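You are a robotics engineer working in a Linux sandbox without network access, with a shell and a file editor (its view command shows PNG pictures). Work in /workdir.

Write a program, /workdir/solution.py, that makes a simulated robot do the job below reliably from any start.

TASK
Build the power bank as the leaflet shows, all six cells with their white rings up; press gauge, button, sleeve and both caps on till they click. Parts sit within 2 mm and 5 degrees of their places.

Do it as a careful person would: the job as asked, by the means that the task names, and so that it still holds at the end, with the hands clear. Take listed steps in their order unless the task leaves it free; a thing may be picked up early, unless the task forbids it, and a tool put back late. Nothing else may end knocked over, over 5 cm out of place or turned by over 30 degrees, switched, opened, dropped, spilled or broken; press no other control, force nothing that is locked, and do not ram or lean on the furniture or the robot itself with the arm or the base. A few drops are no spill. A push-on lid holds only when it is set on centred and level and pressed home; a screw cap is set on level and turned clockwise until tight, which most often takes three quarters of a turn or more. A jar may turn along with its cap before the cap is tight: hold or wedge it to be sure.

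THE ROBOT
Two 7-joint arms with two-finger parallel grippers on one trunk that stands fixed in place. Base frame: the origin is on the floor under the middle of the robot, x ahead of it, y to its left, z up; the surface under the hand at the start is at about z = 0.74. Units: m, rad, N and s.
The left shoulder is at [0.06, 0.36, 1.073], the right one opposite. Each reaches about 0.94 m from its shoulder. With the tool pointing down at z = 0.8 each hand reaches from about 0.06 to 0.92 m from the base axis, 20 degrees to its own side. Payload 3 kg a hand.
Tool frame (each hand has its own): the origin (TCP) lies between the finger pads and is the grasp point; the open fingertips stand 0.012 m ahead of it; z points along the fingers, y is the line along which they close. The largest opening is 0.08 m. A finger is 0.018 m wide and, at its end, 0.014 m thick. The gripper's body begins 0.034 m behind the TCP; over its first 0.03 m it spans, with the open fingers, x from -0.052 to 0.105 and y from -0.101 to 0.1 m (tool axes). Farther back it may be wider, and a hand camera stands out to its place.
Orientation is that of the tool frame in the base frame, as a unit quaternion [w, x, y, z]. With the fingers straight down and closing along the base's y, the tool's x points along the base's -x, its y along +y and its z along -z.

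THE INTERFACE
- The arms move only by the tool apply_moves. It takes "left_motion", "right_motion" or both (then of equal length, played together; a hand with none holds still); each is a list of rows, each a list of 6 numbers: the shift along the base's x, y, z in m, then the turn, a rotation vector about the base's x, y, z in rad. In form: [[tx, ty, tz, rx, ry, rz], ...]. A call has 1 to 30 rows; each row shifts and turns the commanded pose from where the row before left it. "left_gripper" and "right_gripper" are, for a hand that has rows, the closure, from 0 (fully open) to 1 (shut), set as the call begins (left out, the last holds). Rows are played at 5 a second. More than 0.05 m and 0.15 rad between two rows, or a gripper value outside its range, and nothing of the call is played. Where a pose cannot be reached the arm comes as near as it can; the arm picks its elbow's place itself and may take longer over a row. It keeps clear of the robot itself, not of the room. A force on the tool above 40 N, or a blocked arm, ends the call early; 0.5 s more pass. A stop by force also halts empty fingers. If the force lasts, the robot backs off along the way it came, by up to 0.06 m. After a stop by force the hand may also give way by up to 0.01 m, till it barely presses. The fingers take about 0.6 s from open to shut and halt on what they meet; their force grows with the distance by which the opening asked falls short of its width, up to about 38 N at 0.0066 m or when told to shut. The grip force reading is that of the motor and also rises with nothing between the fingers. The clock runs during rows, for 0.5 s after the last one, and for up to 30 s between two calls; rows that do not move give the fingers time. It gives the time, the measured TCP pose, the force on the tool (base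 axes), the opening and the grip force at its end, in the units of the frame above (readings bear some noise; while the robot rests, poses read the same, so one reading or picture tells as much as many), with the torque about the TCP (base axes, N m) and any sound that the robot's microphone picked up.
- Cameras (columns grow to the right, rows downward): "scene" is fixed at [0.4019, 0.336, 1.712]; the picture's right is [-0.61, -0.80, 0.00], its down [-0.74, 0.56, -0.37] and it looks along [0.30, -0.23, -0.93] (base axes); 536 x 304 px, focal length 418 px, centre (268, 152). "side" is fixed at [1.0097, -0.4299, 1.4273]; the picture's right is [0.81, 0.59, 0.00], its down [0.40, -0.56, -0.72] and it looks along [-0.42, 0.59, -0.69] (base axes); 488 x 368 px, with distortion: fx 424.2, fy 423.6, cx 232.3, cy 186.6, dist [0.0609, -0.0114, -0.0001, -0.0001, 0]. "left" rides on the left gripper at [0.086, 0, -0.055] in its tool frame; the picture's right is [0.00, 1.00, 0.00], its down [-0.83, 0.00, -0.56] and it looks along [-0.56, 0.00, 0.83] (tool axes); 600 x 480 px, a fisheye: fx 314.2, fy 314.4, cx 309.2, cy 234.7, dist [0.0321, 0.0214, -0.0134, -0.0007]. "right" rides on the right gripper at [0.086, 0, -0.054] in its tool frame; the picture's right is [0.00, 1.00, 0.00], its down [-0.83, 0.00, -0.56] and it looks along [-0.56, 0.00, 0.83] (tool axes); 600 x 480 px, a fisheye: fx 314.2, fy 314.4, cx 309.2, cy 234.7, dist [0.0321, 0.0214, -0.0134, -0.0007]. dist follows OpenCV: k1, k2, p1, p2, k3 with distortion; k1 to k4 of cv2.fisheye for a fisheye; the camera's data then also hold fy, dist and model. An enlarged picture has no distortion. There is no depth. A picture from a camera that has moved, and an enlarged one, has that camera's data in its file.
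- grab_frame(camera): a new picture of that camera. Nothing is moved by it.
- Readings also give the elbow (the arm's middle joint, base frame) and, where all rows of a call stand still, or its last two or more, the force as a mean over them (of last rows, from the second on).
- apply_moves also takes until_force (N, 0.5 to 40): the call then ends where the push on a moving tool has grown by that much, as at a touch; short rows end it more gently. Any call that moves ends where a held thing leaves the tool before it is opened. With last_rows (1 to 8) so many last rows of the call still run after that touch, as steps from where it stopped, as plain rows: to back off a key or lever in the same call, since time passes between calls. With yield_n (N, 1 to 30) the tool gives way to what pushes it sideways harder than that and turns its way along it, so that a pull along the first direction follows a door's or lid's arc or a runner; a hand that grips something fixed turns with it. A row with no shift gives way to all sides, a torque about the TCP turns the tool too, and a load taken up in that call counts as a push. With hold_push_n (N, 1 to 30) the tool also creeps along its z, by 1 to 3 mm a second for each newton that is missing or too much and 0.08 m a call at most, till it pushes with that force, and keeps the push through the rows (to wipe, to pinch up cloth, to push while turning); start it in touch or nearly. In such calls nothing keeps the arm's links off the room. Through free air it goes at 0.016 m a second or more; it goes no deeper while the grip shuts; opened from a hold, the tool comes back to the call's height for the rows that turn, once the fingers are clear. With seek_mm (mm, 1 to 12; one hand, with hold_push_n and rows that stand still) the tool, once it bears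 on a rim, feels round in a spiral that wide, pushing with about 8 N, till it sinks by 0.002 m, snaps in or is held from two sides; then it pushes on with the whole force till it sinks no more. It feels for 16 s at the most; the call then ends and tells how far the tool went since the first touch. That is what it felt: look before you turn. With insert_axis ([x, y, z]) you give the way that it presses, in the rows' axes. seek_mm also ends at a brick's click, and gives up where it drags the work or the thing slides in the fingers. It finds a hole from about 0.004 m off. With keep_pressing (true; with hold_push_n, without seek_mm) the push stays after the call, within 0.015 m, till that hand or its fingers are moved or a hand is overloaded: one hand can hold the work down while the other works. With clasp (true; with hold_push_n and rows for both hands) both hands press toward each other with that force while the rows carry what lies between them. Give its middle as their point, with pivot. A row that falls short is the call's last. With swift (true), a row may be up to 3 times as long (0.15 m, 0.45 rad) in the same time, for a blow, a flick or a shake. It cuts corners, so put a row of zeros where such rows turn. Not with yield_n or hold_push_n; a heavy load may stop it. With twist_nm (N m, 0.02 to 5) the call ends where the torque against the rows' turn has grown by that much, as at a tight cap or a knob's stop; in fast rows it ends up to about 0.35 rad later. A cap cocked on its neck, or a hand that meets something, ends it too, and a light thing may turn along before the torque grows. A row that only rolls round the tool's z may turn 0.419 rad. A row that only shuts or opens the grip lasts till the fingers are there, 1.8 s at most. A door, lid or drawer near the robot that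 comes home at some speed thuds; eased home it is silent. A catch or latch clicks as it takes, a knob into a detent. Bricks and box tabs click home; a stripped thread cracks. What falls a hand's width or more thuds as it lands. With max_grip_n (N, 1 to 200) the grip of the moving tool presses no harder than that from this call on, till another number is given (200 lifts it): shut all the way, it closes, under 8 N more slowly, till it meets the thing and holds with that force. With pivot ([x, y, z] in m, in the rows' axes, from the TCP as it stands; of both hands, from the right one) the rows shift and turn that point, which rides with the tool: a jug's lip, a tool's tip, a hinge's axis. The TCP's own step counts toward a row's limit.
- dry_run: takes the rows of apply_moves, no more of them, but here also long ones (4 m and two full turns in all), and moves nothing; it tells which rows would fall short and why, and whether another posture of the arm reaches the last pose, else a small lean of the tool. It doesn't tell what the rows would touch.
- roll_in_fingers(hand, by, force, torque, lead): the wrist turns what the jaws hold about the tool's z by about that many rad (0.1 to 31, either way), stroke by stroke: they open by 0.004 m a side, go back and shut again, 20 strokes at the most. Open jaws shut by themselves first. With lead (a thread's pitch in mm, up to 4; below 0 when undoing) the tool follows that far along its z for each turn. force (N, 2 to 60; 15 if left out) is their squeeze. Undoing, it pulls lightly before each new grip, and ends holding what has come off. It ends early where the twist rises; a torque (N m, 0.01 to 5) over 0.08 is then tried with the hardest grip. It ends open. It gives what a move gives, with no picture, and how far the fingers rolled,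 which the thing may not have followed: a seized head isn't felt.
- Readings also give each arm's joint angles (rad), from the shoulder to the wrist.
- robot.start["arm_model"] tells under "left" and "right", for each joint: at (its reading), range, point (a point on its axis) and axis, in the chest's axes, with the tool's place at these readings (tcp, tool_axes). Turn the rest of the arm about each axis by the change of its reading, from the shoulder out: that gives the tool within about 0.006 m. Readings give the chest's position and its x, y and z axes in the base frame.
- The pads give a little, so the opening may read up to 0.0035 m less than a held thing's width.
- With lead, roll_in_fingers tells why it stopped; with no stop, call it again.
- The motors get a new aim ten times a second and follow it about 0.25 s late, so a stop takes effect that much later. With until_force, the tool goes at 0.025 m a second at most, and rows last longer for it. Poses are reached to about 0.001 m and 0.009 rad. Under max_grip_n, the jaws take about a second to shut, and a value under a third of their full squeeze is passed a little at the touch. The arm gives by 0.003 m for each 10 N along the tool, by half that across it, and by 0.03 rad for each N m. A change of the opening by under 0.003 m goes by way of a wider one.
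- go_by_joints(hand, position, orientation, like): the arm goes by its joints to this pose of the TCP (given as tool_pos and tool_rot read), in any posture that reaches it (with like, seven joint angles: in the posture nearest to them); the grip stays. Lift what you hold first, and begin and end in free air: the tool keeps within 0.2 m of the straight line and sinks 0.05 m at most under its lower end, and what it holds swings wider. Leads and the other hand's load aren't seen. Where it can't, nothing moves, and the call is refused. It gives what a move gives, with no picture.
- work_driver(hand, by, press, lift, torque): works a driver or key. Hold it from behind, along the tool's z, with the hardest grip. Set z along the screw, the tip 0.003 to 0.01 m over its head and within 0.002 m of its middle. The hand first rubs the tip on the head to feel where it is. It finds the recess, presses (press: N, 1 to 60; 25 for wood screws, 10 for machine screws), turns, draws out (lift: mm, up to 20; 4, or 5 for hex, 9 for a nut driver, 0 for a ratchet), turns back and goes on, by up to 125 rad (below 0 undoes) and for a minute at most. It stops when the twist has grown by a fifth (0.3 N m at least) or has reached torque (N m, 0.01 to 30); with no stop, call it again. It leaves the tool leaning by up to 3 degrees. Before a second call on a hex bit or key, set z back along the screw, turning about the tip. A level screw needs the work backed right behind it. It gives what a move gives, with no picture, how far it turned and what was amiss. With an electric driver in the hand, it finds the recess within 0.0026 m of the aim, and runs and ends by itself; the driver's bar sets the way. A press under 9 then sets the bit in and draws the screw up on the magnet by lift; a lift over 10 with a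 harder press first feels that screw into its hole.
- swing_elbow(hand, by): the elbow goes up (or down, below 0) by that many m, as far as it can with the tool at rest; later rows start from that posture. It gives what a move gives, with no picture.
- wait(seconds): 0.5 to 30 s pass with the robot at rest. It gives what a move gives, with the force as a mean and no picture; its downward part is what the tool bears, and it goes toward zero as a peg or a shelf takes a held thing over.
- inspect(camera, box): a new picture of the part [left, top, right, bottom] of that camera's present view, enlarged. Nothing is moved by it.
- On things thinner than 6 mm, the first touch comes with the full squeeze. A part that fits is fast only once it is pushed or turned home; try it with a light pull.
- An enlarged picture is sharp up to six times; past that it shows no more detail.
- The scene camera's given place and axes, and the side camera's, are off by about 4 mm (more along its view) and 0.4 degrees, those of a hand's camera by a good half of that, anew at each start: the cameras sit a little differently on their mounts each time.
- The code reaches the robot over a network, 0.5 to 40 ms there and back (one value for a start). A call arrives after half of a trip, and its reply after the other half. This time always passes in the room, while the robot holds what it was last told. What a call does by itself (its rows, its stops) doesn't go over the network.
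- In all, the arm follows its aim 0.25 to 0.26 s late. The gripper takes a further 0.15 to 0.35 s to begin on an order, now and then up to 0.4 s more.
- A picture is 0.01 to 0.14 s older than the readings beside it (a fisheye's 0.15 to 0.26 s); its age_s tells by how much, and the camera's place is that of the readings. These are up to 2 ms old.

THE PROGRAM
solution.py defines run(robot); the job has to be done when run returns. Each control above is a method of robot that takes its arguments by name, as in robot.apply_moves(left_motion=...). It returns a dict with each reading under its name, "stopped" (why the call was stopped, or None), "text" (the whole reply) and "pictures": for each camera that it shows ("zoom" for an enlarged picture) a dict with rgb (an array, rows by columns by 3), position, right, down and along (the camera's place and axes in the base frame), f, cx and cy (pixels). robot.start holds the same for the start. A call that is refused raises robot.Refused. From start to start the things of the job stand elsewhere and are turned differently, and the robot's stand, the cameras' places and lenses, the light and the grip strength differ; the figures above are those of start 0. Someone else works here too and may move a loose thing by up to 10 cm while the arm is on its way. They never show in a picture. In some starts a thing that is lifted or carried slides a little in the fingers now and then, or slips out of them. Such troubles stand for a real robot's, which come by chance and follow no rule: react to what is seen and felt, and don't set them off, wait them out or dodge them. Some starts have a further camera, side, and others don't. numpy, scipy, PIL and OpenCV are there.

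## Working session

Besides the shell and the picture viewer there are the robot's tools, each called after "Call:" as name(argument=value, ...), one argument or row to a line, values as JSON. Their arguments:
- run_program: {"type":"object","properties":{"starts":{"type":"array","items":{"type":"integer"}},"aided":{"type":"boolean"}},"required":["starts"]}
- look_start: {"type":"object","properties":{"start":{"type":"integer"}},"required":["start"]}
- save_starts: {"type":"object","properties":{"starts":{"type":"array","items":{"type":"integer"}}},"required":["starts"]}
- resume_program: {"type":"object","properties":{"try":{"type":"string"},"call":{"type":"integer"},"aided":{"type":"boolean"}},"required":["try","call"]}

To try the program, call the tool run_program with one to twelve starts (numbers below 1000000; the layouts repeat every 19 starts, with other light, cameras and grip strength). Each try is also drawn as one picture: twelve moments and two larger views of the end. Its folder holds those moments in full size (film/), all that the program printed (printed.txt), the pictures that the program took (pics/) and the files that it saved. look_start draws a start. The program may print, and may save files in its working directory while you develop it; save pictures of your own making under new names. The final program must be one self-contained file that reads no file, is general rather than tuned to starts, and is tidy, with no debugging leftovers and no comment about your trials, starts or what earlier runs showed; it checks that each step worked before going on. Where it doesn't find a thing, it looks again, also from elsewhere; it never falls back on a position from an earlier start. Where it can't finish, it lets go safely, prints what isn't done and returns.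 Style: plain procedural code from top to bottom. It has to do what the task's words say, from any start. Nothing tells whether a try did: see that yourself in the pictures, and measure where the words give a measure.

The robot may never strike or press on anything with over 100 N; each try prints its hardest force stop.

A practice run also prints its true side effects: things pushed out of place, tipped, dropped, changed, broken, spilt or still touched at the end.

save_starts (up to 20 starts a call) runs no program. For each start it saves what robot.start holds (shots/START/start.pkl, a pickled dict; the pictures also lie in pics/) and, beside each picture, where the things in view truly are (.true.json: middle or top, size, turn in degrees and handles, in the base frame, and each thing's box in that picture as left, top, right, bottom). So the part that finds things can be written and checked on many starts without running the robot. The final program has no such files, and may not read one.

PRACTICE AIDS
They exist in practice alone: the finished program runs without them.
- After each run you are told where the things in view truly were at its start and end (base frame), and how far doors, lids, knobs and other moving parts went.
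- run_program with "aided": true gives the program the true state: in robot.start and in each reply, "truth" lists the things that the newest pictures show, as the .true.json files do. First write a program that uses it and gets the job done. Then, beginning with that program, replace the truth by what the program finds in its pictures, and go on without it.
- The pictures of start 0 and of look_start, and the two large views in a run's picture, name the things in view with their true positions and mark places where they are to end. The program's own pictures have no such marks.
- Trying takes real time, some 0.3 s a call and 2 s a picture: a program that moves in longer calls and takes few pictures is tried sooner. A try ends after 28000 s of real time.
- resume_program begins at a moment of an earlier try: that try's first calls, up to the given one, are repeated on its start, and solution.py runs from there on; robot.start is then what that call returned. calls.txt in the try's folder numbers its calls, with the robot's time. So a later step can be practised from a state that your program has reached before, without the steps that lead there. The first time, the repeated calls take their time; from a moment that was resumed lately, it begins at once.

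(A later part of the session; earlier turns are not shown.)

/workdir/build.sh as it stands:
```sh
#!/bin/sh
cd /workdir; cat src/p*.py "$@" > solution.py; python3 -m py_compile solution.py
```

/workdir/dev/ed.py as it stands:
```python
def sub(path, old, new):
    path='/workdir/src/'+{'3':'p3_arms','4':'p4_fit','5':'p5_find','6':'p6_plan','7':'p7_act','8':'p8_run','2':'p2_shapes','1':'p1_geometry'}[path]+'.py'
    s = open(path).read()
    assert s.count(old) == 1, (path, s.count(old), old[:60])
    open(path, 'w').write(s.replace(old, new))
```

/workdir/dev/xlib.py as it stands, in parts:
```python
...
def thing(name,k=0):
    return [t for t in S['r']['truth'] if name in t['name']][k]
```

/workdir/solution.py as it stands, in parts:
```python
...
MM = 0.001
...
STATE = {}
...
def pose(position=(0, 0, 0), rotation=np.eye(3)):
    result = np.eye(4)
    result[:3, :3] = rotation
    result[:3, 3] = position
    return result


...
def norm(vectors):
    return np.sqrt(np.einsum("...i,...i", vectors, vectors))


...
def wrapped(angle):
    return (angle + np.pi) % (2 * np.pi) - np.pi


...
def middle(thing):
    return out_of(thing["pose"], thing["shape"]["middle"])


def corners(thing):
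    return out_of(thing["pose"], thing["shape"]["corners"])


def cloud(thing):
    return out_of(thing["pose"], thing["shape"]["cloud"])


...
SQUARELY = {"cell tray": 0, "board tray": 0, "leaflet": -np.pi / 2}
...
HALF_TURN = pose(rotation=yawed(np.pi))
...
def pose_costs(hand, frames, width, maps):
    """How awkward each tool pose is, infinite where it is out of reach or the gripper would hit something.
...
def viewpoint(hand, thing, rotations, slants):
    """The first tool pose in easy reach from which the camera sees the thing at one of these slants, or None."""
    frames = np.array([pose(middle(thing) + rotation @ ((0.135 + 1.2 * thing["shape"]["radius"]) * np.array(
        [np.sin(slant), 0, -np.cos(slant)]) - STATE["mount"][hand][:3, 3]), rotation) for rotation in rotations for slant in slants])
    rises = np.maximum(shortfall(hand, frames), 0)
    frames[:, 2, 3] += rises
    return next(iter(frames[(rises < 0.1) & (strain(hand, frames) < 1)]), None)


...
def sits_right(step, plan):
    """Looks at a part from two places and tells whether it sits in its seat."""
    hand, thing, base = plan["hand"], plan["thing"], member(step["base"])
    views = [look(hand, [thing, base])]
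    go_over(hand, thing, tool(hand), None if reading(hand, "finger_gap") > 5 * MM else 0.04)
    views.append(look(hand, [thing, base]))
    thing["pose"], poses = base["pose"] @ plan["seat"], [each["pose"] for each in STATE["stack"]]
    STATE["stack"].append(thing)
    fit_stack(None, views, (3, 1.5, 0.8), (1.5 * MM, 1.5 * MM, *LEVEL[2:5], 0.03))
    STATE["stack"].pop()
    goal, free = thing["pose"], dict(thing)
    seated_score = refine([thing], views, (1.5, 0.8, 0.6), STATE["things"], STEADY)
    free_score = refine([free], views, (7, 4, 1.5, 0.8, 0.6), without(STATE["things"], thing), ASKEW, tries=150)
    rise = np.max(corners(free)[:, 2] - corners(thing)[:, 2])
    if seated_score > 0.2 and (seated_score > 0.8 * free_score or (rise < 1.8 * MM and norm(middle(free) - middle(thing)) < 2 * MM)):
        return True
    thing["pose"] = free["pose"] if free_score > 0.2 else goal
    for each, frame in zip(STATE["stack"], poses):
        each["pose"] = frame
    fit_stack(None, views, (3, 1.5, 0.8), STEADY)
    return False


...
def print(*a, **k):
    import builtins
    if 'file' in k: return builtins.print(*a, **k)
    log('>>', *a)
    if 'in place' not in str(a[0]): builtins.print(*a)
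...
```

```bash
cd /workdir; ./build.sh; cp -r src /tmp/src_ctx_g2; python3 -m pyflakes solution.py 2>&1 | head; awk 'length>130{print FILENAME": "FNR": "length}' src/*.py | wc -l; awk 'length>132{print FILENAME": "FNR": "length}' src/*.py; python3 - <<'EOF'
import ast,re
s=open('/workdir/solution.py').read(); t=ast.parse(s)
names=[n.name for n in t.body if isinstance(n,(ast.FunctionDef,ast.ClassDef))]
for n in t.body:
    if isinstance(n,ast.Assign):
        for x in n.targets:
            names+=[e.id for e in ast.walk(x) if isinstance(e,ast.Name)]
    if isinstance(n,(ast.Import,ast.ImportFrom)): names+=[a.asname or a.name for a in n.names]
print([n for n in names if len(re.findall(r'\b'+n+r'\b',s))<2])
print([n for n in set(names) if names.count(n)>1])
EOF
grep -n -i "start \|trial\|debug\|truth\|open(\|run " solution.py | head -20; cat src/p1*; sed -n 1,100p src/p2*
```

```text
python3.13: No module named pyflakes
8
src/p2_shapes.py: 78: 133
src/p5_find.py: 417: 133
src/p6_plan.py: 178: 133
src/p6_plan.py: 182: 133
src/p7_act.py: 64: 133
src/p7_act.py: 446: 133
['run']
[]
86:    return unit(axis) * np.arctan2(norm(axis), start @ end)
393:        start = frame
638:    """Where lines from a start enter and leave a box, in shares of their spans."""
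647:    start = into(thing["pose"], eye)
669:    start = into(view["tool"], eye)
673:            enter, leave = crossing(low - 0.7 * MM, high + 0.7 * MM, start * side, spans * side, 1.0)
681:    marks = np.array([(start + part * (end - start), unit(end - start))
810:    for start in sorted(grid(*[[0, -3.5 * MM, 3.5 * MM]] * 3), key=norm):
917:    xs, ys = [start + (np.arange(3 * count) - 1) * FIELD_PITCH / 3 for start, count in zip(low, size)]
1003:        for start in group:
1004:            total += field.ravel()[start:start + count]
2011:    start = tool(hand)
"""Builds the power bank of the leaflet with the two arms and their hand cameras.

Lengths are in metres, except in the tables of shapes, which are in millimetres.
Poses are 4 x 4 matrices in the base frame. A part's own frame has its origin in the
middle of its underside, x across it, y along it and z up.
"""
from contextlib import suppress
from functools import lru_cache

import cv2
import numpy as np
from scipy.ndimage import maximum_filter1d
from scipy.spatial.transform import Rotation

MM = 0.001
TABLE_Z = 0.74
HANDS = ("left", "right")
UP = np.array([0.0, 0.0, 1.0])
DOWN = np.diag([-1.0, 1.0, -1.0])
RANDOM = np.random.default_rng(1)

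STATE = {}


class Trouble(Exception):
    """A step didn't work; the caller may look again and repeat it."""


# ---------------------------------------------------------------- poses

def turn(vector):
    return Rotation.from_rotvec(vector).as_matrix()


def yawed(angle):
    c, s = np.cos(angle), np.sin(angle)
    return np.array([[c, -s, 0.0], [s, c, 0.0], [0.0, 0.0, 1.0]])


def rotvec(matrix):
    return Rotation.from_matrix(matrix).as_rotvec()


def pose(position=(0, 0, 0), rotation=np.eye(3)):
    result = np.eye(4)
    result[:3, :3] = rotation
    result[:3, 3] = position
    return result


def inverse(frame):
    return pose(-frame[:3, 3] @ frame[:3, :3], frame[:3, :3].T)


def into(frame, points):
    """Points of the base frame, given in that frame."""
    return (points - frame[:3, 3]) @ frame[:3, :3]


def out_of(frame, points):
    """Points of that frame, given in the base frame."""
    return points @ frame[:3, :3].T + frame[:3, 3]


def shifted(frame, offset):
    return pose(frame[:3, 3] + offset, frame[:3, :3])


def norm(vectors):
    return np.sqrt(np.einsum("...i,...i", vectors, vectors))


def unit(vectors):
    return vectors / np.maximum(norm(vectors), 1e-12)[..., None]


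def wrapped(angle):
    return (angle + np.pi) % (2 * np.pi) - np.pi


def swing(start, end):
    """The shortest rotation, as a vector, that takes one direction into another."""
    axis = np.cross(start, end)
    if norm(axis) < 1e-9:
        axis = np.cross(start, [0.6, 0.8, 0.0]) * 1e-9
    return unit(axis) * np.arctan2(norm(axis), start @ end)


def tilt_of(frame):
    return np.arccos(np.clip(frame[2, 2], -1, 1))


def yaw_of(frame):
    level = turn(swing(frame[:3, 2], UP)) @ frame[:3, :3]
    return np.arctan2(level[1, 0], level[0, 0])


def grid(*axes):
    return np.stack(np.meshgrid(*axes, indexing="ij"), -1).reshape(-1, len(axes))


# ---------------------------------------------------------------- the shapes of the parts

def slab(width, length, radius, bottom, top, colour, at=(0, 0)):
    """A prism with rounded corners. One without a colour is cut out of those before it."""
    return (*at, width, length, radius, bottom, top, colour)


def disc(diameter, bottom, top, colour, at=(0, 0)):
    return slab(diameter, diameter, diameter / 2, bottom, top, colour, at)


CELL_PLACES = grid([-10.5, 10.5], [-21.0, 0.0, 21.0])
PIN_PLACES = grid([0.0], [-10.5, 10.5])
POCKET_PLACES = grid([-92.0, -30.0], [-60.0, -2.0, 56.0])
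SWITCH_PLACE, PORT_PLACE = (0, -23), (0, 23)

SLABS = {
    "foot": [slab(52.2, 73.2, 6, 0, 4, "black"), slab(48, 69, 4, 4, 10, "black"), slab(44.7, 65.7, 2.3, 3, 10, None)],
    "green": [slab(44, 65, 2.2, 0, 1.6, "green")] + [disc(10, 1.6, 1.9, "metal", at) for at in CELL_PLACES],
    "grey": [slab(44, 65, 2.2, 0, 11.6, "grey")] + [disc(18.9, 1.6, 11.6, None, at) for at in CELL_PLACES]
            + [disc(12, 0, 1.6, None, at) for at in CELL_PLACES],
    "cell": [disc(14, 0, 0.6, "metal"), disc(18.3, 0.6, 64.1, "purple"), disc(14, 64.1, 64.6, "white"),
             disc(7.8, 64.6, 64.9, "metal")],
    "red": [slab(44, 65, 2.2, 0, 9.6, "red")] + [disc(18.8, 0, 8, None, at) for at in CELL_PLACES]
           + [disc(12, 8, 9.6, None, at) for at in CELL_PLACES] + [disc(2.9, 9.6, 15.2, "red", at) for at in PIN_PLACES],
    "yellow": [slab(43, 64, 2.2, 0, 1.1, "yellow")] + [slab(8, 54, 0, 1.1, 1.2, "metal", (x, 0)) for x in (-10.5, 10.5)]
              + [disc(3.8, 0, 1.1, None, at) for at in PIN_PLACES],
    "blue": [slab(43, 64, 2.2, 0, 1.6, "blue"), slab(29.2, 15.2, 0, 1.6, 3.6, "black"), slab(26.7, 12.7, 0, 1.6, 3.6, None),
             slab(15.4, 8, 0, 1.6, 12.7, "metal", PORT_PLACE), slab(12.8, 5.4, 0, 1.6, 12.7, None, PORT_PLACE),
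             slab(6, 6, 0, 1.6, 4.6, "metal", SWITCH_PLACE), disc(3.4, 4.6, 6.2, "black", SWITCH_PLACE),
             slab(7, 7, 0, 1.6, 5.1, "black", (-14, -23))] + [disc(3.8, 0, 1.6, None, at) for at in PIN_PLACES],
    "gauge": [slab(26, 12, 0.5, 0, 10, "white"), slab(25, 11, 0, 9.8, 10, "black")]
             + [slab(3.6, 5, 0, 9.8, 10, "metal", (x, 0)) for x in (-8.1, -2.7, 2.7, 8.1)],
    "button": [disc(10.3, 0.2, 3.8, "orange"), disc(4.2, 0.2, 3.8, None), disc(10, 3.8, 9.8, "orange"),
               disc(8.7, 9.8, 10.6, "orange")],
    "sleeve": [slab(52.3, 73.3, 6.2, 0, 80, "teal"), slab(48.75, 69.85, 3.8, 0, 80, None)],
    "top cap": [slab(48, 69, 4, 0, 4, "black"), slab(44.7, 65.7, 2.3, 0, 4, None), slab(52.2, 73.2, 6, 4, 8, "black"),
                disc(11.4, 4, 8, None, SWITCH_PLACE), slab(27.4, 13.4, 1, 4, 8, None),
                slab(16.7, 9.3, 1, 4, 8, None, PORT_PLACE)],
    "dust cap": [slab(12, 4.8, 0.5, 0, 6.5, "white"), slab(19, 12, 2.7, 6.5, 9, "white"),
                 slab(12, 4, 1.3, 9, 17.2, "white")],
    "cell tray": [slab(260, 230, 6, 0, 5, "white"), slab(52, 31.5, 1, 5, 14, "pink", (75, -75))]
                 + [slab(25, 25, 4, 5, 18, "white", at) for at in POCKET_PLACES]
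                 + [slab(19.2, 19.2, 1, 5, 18, None, at) for at in POCKET_PLACES],
    "board tray": [slab(260, 230, 6, 0, 5, "white"), slab(52, 31.5, 1, 5, 14, "pink", (-75, 75)),
                   slab(52, 31.5, 1, 5, 14, "pink", (-75, -2)), slab(11.6, 19, 1, 5, 15, "pink", (71, -88)),
                   slab(5.7, 13, 0, 5, 15, None, (71, -88))],
    "leaflet": [slab(420, 300, 0, 0, 4, "white")],
}
COLOURS = ["air", "black", "grey", "white", "metal", "table", "green", "purple", "red", "yellow", "blue", "orange",
           "teal", "pink"]
SHAPES = {}
FINGER_EDGES = [[(8.85, 9.37, -5.82), (8.73, 9.34, 8.08)], [(8.85, 1, -5.82), (8.85, 8, -5.82)],
                [(-8.54, 1, -5.97), (-8.54, 8, -5.97)], [(8.85, 7.95, -6.21), (-8.75, 7.81, -6.37)],
                [(8.31, 1, 9.67), (8.31, 9, 9.67)]]


def outline(piece, spacing):
    """Points round a slab, with the outward normal at each."""
    x, y, width, length, radius = piece[:5]
    corners = np.array([(1, 1), (-1, 1), (-1, -1), (1, -1)]) * [width / 2 - radius, length / 2 - radius]
    points, normals = [], []
    for quarter in range(4):
        count = int(round(radius * np.pi / 2 / spacing + (0.5 if radius > 1 else 0)))
        angles = (quarter + (np.arange(count) + 0.5) / max(count, 1)) * np.pi / 2
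        side = corners[(quarter + 1) % 4] - corners[quarter]
        steps = int(round(norm(side) / spacing))
        angles = np.r_[angles, np.full(steps, (quarter + 1) * np.pi / 2)]
        along = np.r_[np.zeros(count), (np.arange(steps) + 0.5) / max(steps, 1)]
        normals.append(np.c_[np.cos(angles), np.sin(angles)])
        points.append(corners[quarter] + radius * normals[-1] + along[:, None] * side)
    return np.vstack(points) + [x, y], np.vstack(normals)


def stuff(shape, points):
    """The number of the colour of what lies at these points of a shape's own frame; 0 for air."""
    layers = shape["layers"]
    column, row = [np.clip((points[..., axis] + shape["half"][axis]) / shape["pitch"] + 1, 0, layers.shape[axis + 1] - 1).astype(int)
                   for axis in (0, 1)]
    return layers.take((np.searchsorted(shape["levels"], points[..., 2]) * layers.shape[1] + column) * layers.shape[2] + row)


def build_layers(pieces):
    sizes = np.array([piece[:7] for piece in pieces], float)
    half = (np.abs(sizes[:, :2]) + sizes[:, 2:4] / 2).max(0)
    levels, pitch = np.unique(sizes[:, 5:7]), max(0.1, half.max() / 400)
    xs, ys = [(np.arange(int(2 * side / pitch) + 4) - 0.5) * pitch - side for side in half]
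    layers = np.zeros((len(levels) + 1, len(xs), len(ys)), np.uint8)
    for x, y, width, length, radius, bottom, top, colour in pieces:
        beyond_x = np.maximum(np.abs(xs - x) - width / 2 + radius, 0)[:, None]
        beyond_y = np.maximum(np.abs(ys - y) - length / 2 + radius, 0)[None]
        within = np.hypot(beyond_x, beyond_y) <= radius
        for layer in layers[np.searchsorted(levels, bottom) + 1:np.searchsorted(levels, top) + 1]:
            layer[within] = COLOURS.index(colour or "air")
    return {"layers": layers, "levels": levels * MM, "pitch": pitch * MM, "half": half * MM, "height": levels[-1] * MM}


def build_rims(shape, pieces, spacing):
    """Points on the level edges: their places, their directions, and the way into the air from each.
```

```bash
cd /workdir; awk 'length>130{print FILENAME": "FNR": "$0}' src/*.py; awk 'length>120' src/*.py | wc -l; grep -n "#" src/*.py | grep -v "# -----" | cut -c1-190
```

```text
src/p2_shapes.py: 78:     column, row = [np.clip((points[..., axis] + shape["half"][axis]) / shape["pitch"] + 1, 0, layers.shape[axis + 1] - 1).astype(int)
src/p4_fit.py: 31:         looks[name] = np.exp(-(wrapped(hue - np.radians(centre)) / np.radians(width)) ** 4) * depth ** 4 / (depth ** 4 + least ** 4)
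src/p5_find.py: 417:                         if norm((middle(thing) - middle(foot))[:2]) < 0.15 and cloud(thing)[:, 2].min() > foot["pose"][2, 3] + 3 * MM
src/p6_plan.py: 178:         group = [dict(grip, tool=grip["tool"] @ flip) for grip in grips if grip["width"] == width for flip in (np.eye(4), HALF_TURN)]
src/p6_plan.py: 182:             costs, margins = np.reshape(pose_costs(hand, thing["pose"] @ frames.reshape(-1, 4, 4), width, maps), (2, len(group), -1))
src/p7_act.py: 64:         [np.sin(slant), 0, -np.cos(slant)]) - STATE["mount"][hand][:3, 3]), rotation) for rotation in rotations for slant in slants])
src/p7_act.py: 446:     if seated_score > 0.2 and (seated_score > 0.8 * free_score or (rise < 1.8 * MM and norm(middle(free) - middle(thing)) < 2 * MM)):
src/p8_run.py: 25:     cells = [(-10.5, 0, 180, 0), (10.5, 0, 0, 2), (-10.5, 21, 90, 2), (-10.5, -21, -90, 2), (10.5, 21, 45, 5), (10.5, -21, -45, 5)]
77
src/p4_fit.py:8:# How far a pose may be off before a fit: along x, y and z, then about them. The last two are in the tool's axes.
src/p5_find.py:45:# For each kind of thing: how many there are, how often it looks the same in a turn about its z,
src/p5_find.py:46:# the heights (mm) over the table at which it is sought, and the turns (degrees about x, about y) in which it may rest.
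src/p5_find.py:64:# The flat parts, and the further turns in which they may rest once they have been in a hand.
src/p6_plan.py:7:# Where each part can be pinched: the point, the yaw of the fingers (0: closing along its y; None: along its z), and its width.
src/p6_plan.py:8:# The last pinch of each is at its middle.
src/p6_plan.py:18:# The tilts (degrees) at which a part can be let go: from those up to 45 it falls upright, at the others it lies.
src/p6_plan.py:21:# Where the stack can be held to slide it: the height of the fingertips on that part, their yaw, and its width.
```

```bash
cd /workdir; cat > /tmp/e.py <<'EOF'
exec(open('/workdir/dev/ed.py').read())
sub('2', '''    column, row = [np.clip((points[..., axis] + shape["half"][axis]) / shape["pitch"] + 1, 0, layers.shape[axis + 1] - 1).astype(int)
                   for axis in (0, 1)]
''', '''    column, row = [np.clip((points[..., axis] + shape["half"][axis]) / shape["pitch"] + 1, 0, size - 1).astype(int)
                   for axis, size in enumerate(layers.shape[1:])]
''')
sub('4', '''        looks[name] = np.exp(-(wrapped(hue - np.radians(centre)) / np.radians(width)) ** 4) * depth ** 4 / (depth ** 4 + least ** 4)
''', '''        likeness = np.exp(-(wrapped(hue - np.radians(centre)) / np.radians(width)) ** 4)
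        looks[name] = likeness * depth ** 4 / (depth ** 4 + least ** 4)
''')
sub('5', '''                        if norm((middle(thing) - middle(foot))[:2]) < 0.15 and cloud(thing)[:, 2].min() > foot["pose"][2, 3] + 3 * MM
                        and thing["name"] not in SQUARELY}
''', '''                        if thing["name"] not in SQUARELY and norm((middle(thing) - middle(foot))[:2]) < 0.15
                        and cloud(thing)[:, 2].min() > foot["pose"][2, 3] + 3 * MM}
''')
sub('6', '''        group = [dict(grip, tool=grip["tool"] @ flip) for grip in grips if grip["width"] == width for flip in (np.eye(4), HALF_TURN)]
''', '''        group = [dict(grip, tool=grip["tool"] @ flip) for grip in grips if grip["width"] == width
                 for flip in (np.eye(4), HALF_TURN)]
''')
sub('6', '''            costs, margins = np.reshape(pose_costs(hand, thing["pose"] @ frames.reshape(-1, 4, 4), width, maps), (2, len(group), -1))
''', '''            costs, margins = np.reshape(pose_costs(hand, thing["pose"] @ frames.reshape(-1, 4, 4), width, maps),
                                        (2, len(group), -1))
''')
sub('7', '''    frames = np.array([pose(middle(thing) + rotation @ ((0.135 + 1.2 * thing["shape"]["radius"]) * np.array(
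        [np.sin(slant), 0, -np.cos(slant)]) - STATE["mount"][hand][:3, 3]), rotation) for rotation in rotations for slant in slants])
''', '''    distance = 0.135 + 1.2 * thing["shape"]["radius"]
    offsets = [distance * np.array([np.sin(slant), 0, -np.cos(slant)]) - STATE["mount"][hand][:3, 3] for slant in slants]
    frames = np.array([pose(middle(thing) + rotation @ offset, rotation) for rotation in rotations for offset in offsets])
''')
sub('7', '''    rise = np.max(corners(free)[:, 2] - corners(thing)[:, 2])
    if seated_score > 0.2 and (seated_score > 0.8 * free_score or (rise < 1.8 * MM and norm(middle(free) - middle(thing)) < 2 * MM)):
''', '''    agree = np.max(corners(free)[:, 2] - corners(thing)[:, 2]) < 1.8 * MM and norm(middle(free) - middle(thing)) < 2 * MM
    if seated_score > 0.2 and (seated_score > 0.8 * free_score or agree):
''')
sub('8', '''    cells = [(-10.5, 0, 180, 0), (10.5, 0, 0, 2), (-10.5, 21, 90, 2), (-10.5, -21, -90, 2), (10.5, 21, 45, 5), (10.5, -21, -45, 5)]
''', '''    cells = [(-10.5, 0, 180, 0), (10.5, 0, 0, 2), (-10.5, 21, 90, 2), (-10.5, -21, -90, 2),
             (10.5, 21, 45, 5), (10.5, -21, -45, 5)]
''')
EOF
python3 /tmp/e.py; timeout 280 python3 dev/mock.py 0 2>&1 | tail -2 | cut -c1-200; ./build.sh; tail -12 solution.py; grep -c "" solution.py; sed -n 1,40p dev/hooks.py | cut -c1-160
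```

```text
The dust cap is in place.
0 left 0 411 841.5000000000002 17.793824655
            clear_hands()


def run(robot):
    begin(robot)
    for hand in HANDS:
        calibrate(hand)
    steps = leaflet_steps()
    build(steps)
    clear_hands()
    left = ", ".join(STATE["undone"] + [step["name"] for step in steps_left(steps)])
    print(f"Not done: {left}." if left else "The power bank is built.")
2421


import pickle, time
np.set_printoptions(suppress=True, precision=2, linewidth=200)
NAMES={'case foot':'foot','green contact board':'green','grey cell spacer':'grey','red cell spacer':'red','round cell':'cell','yellow contact board':'yellow','b
def true_things(truth):
    out=[]
    for t in truth:
        name=NAMES.get(t['name'],'dust cap' if 'dust' in t['name'] else None)
        if name is None: continue
        th=new_thing(name,pose((0,0,0),yawed(np.radians(t['yaw'])))); th['pose'][:3,3]=np.array(t['centre'])-th['shape']['middle']; th['tilt']=t['tilt']; out.ap
    return out
def draw(view,things,others=(),gamma=0.6):
    im=np.ascontiguousarray((255*(view['rgb'][:,:,::-1]/255.)**gamma).astype(np.uint8))
    for th in things:
        m=edge_marks(th,view,others)
        if len(m):
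          for p in edge_lines(th['pose'],m,view)[1]: cv2.circle(im,(int(p[0]*16),int(p[1]*16)),10,(0,255,0) if th['name'] not in('green',) else (255,0,255),-1,c
    return im
def desc(P):
    return '(%.2f %.2f %.2f) yaw %.2f tilt %.2f'%(*(P[:3,3]*1e3),np.degrees(yaw_of(P)),np.degrees(tilt_of(P)))
```

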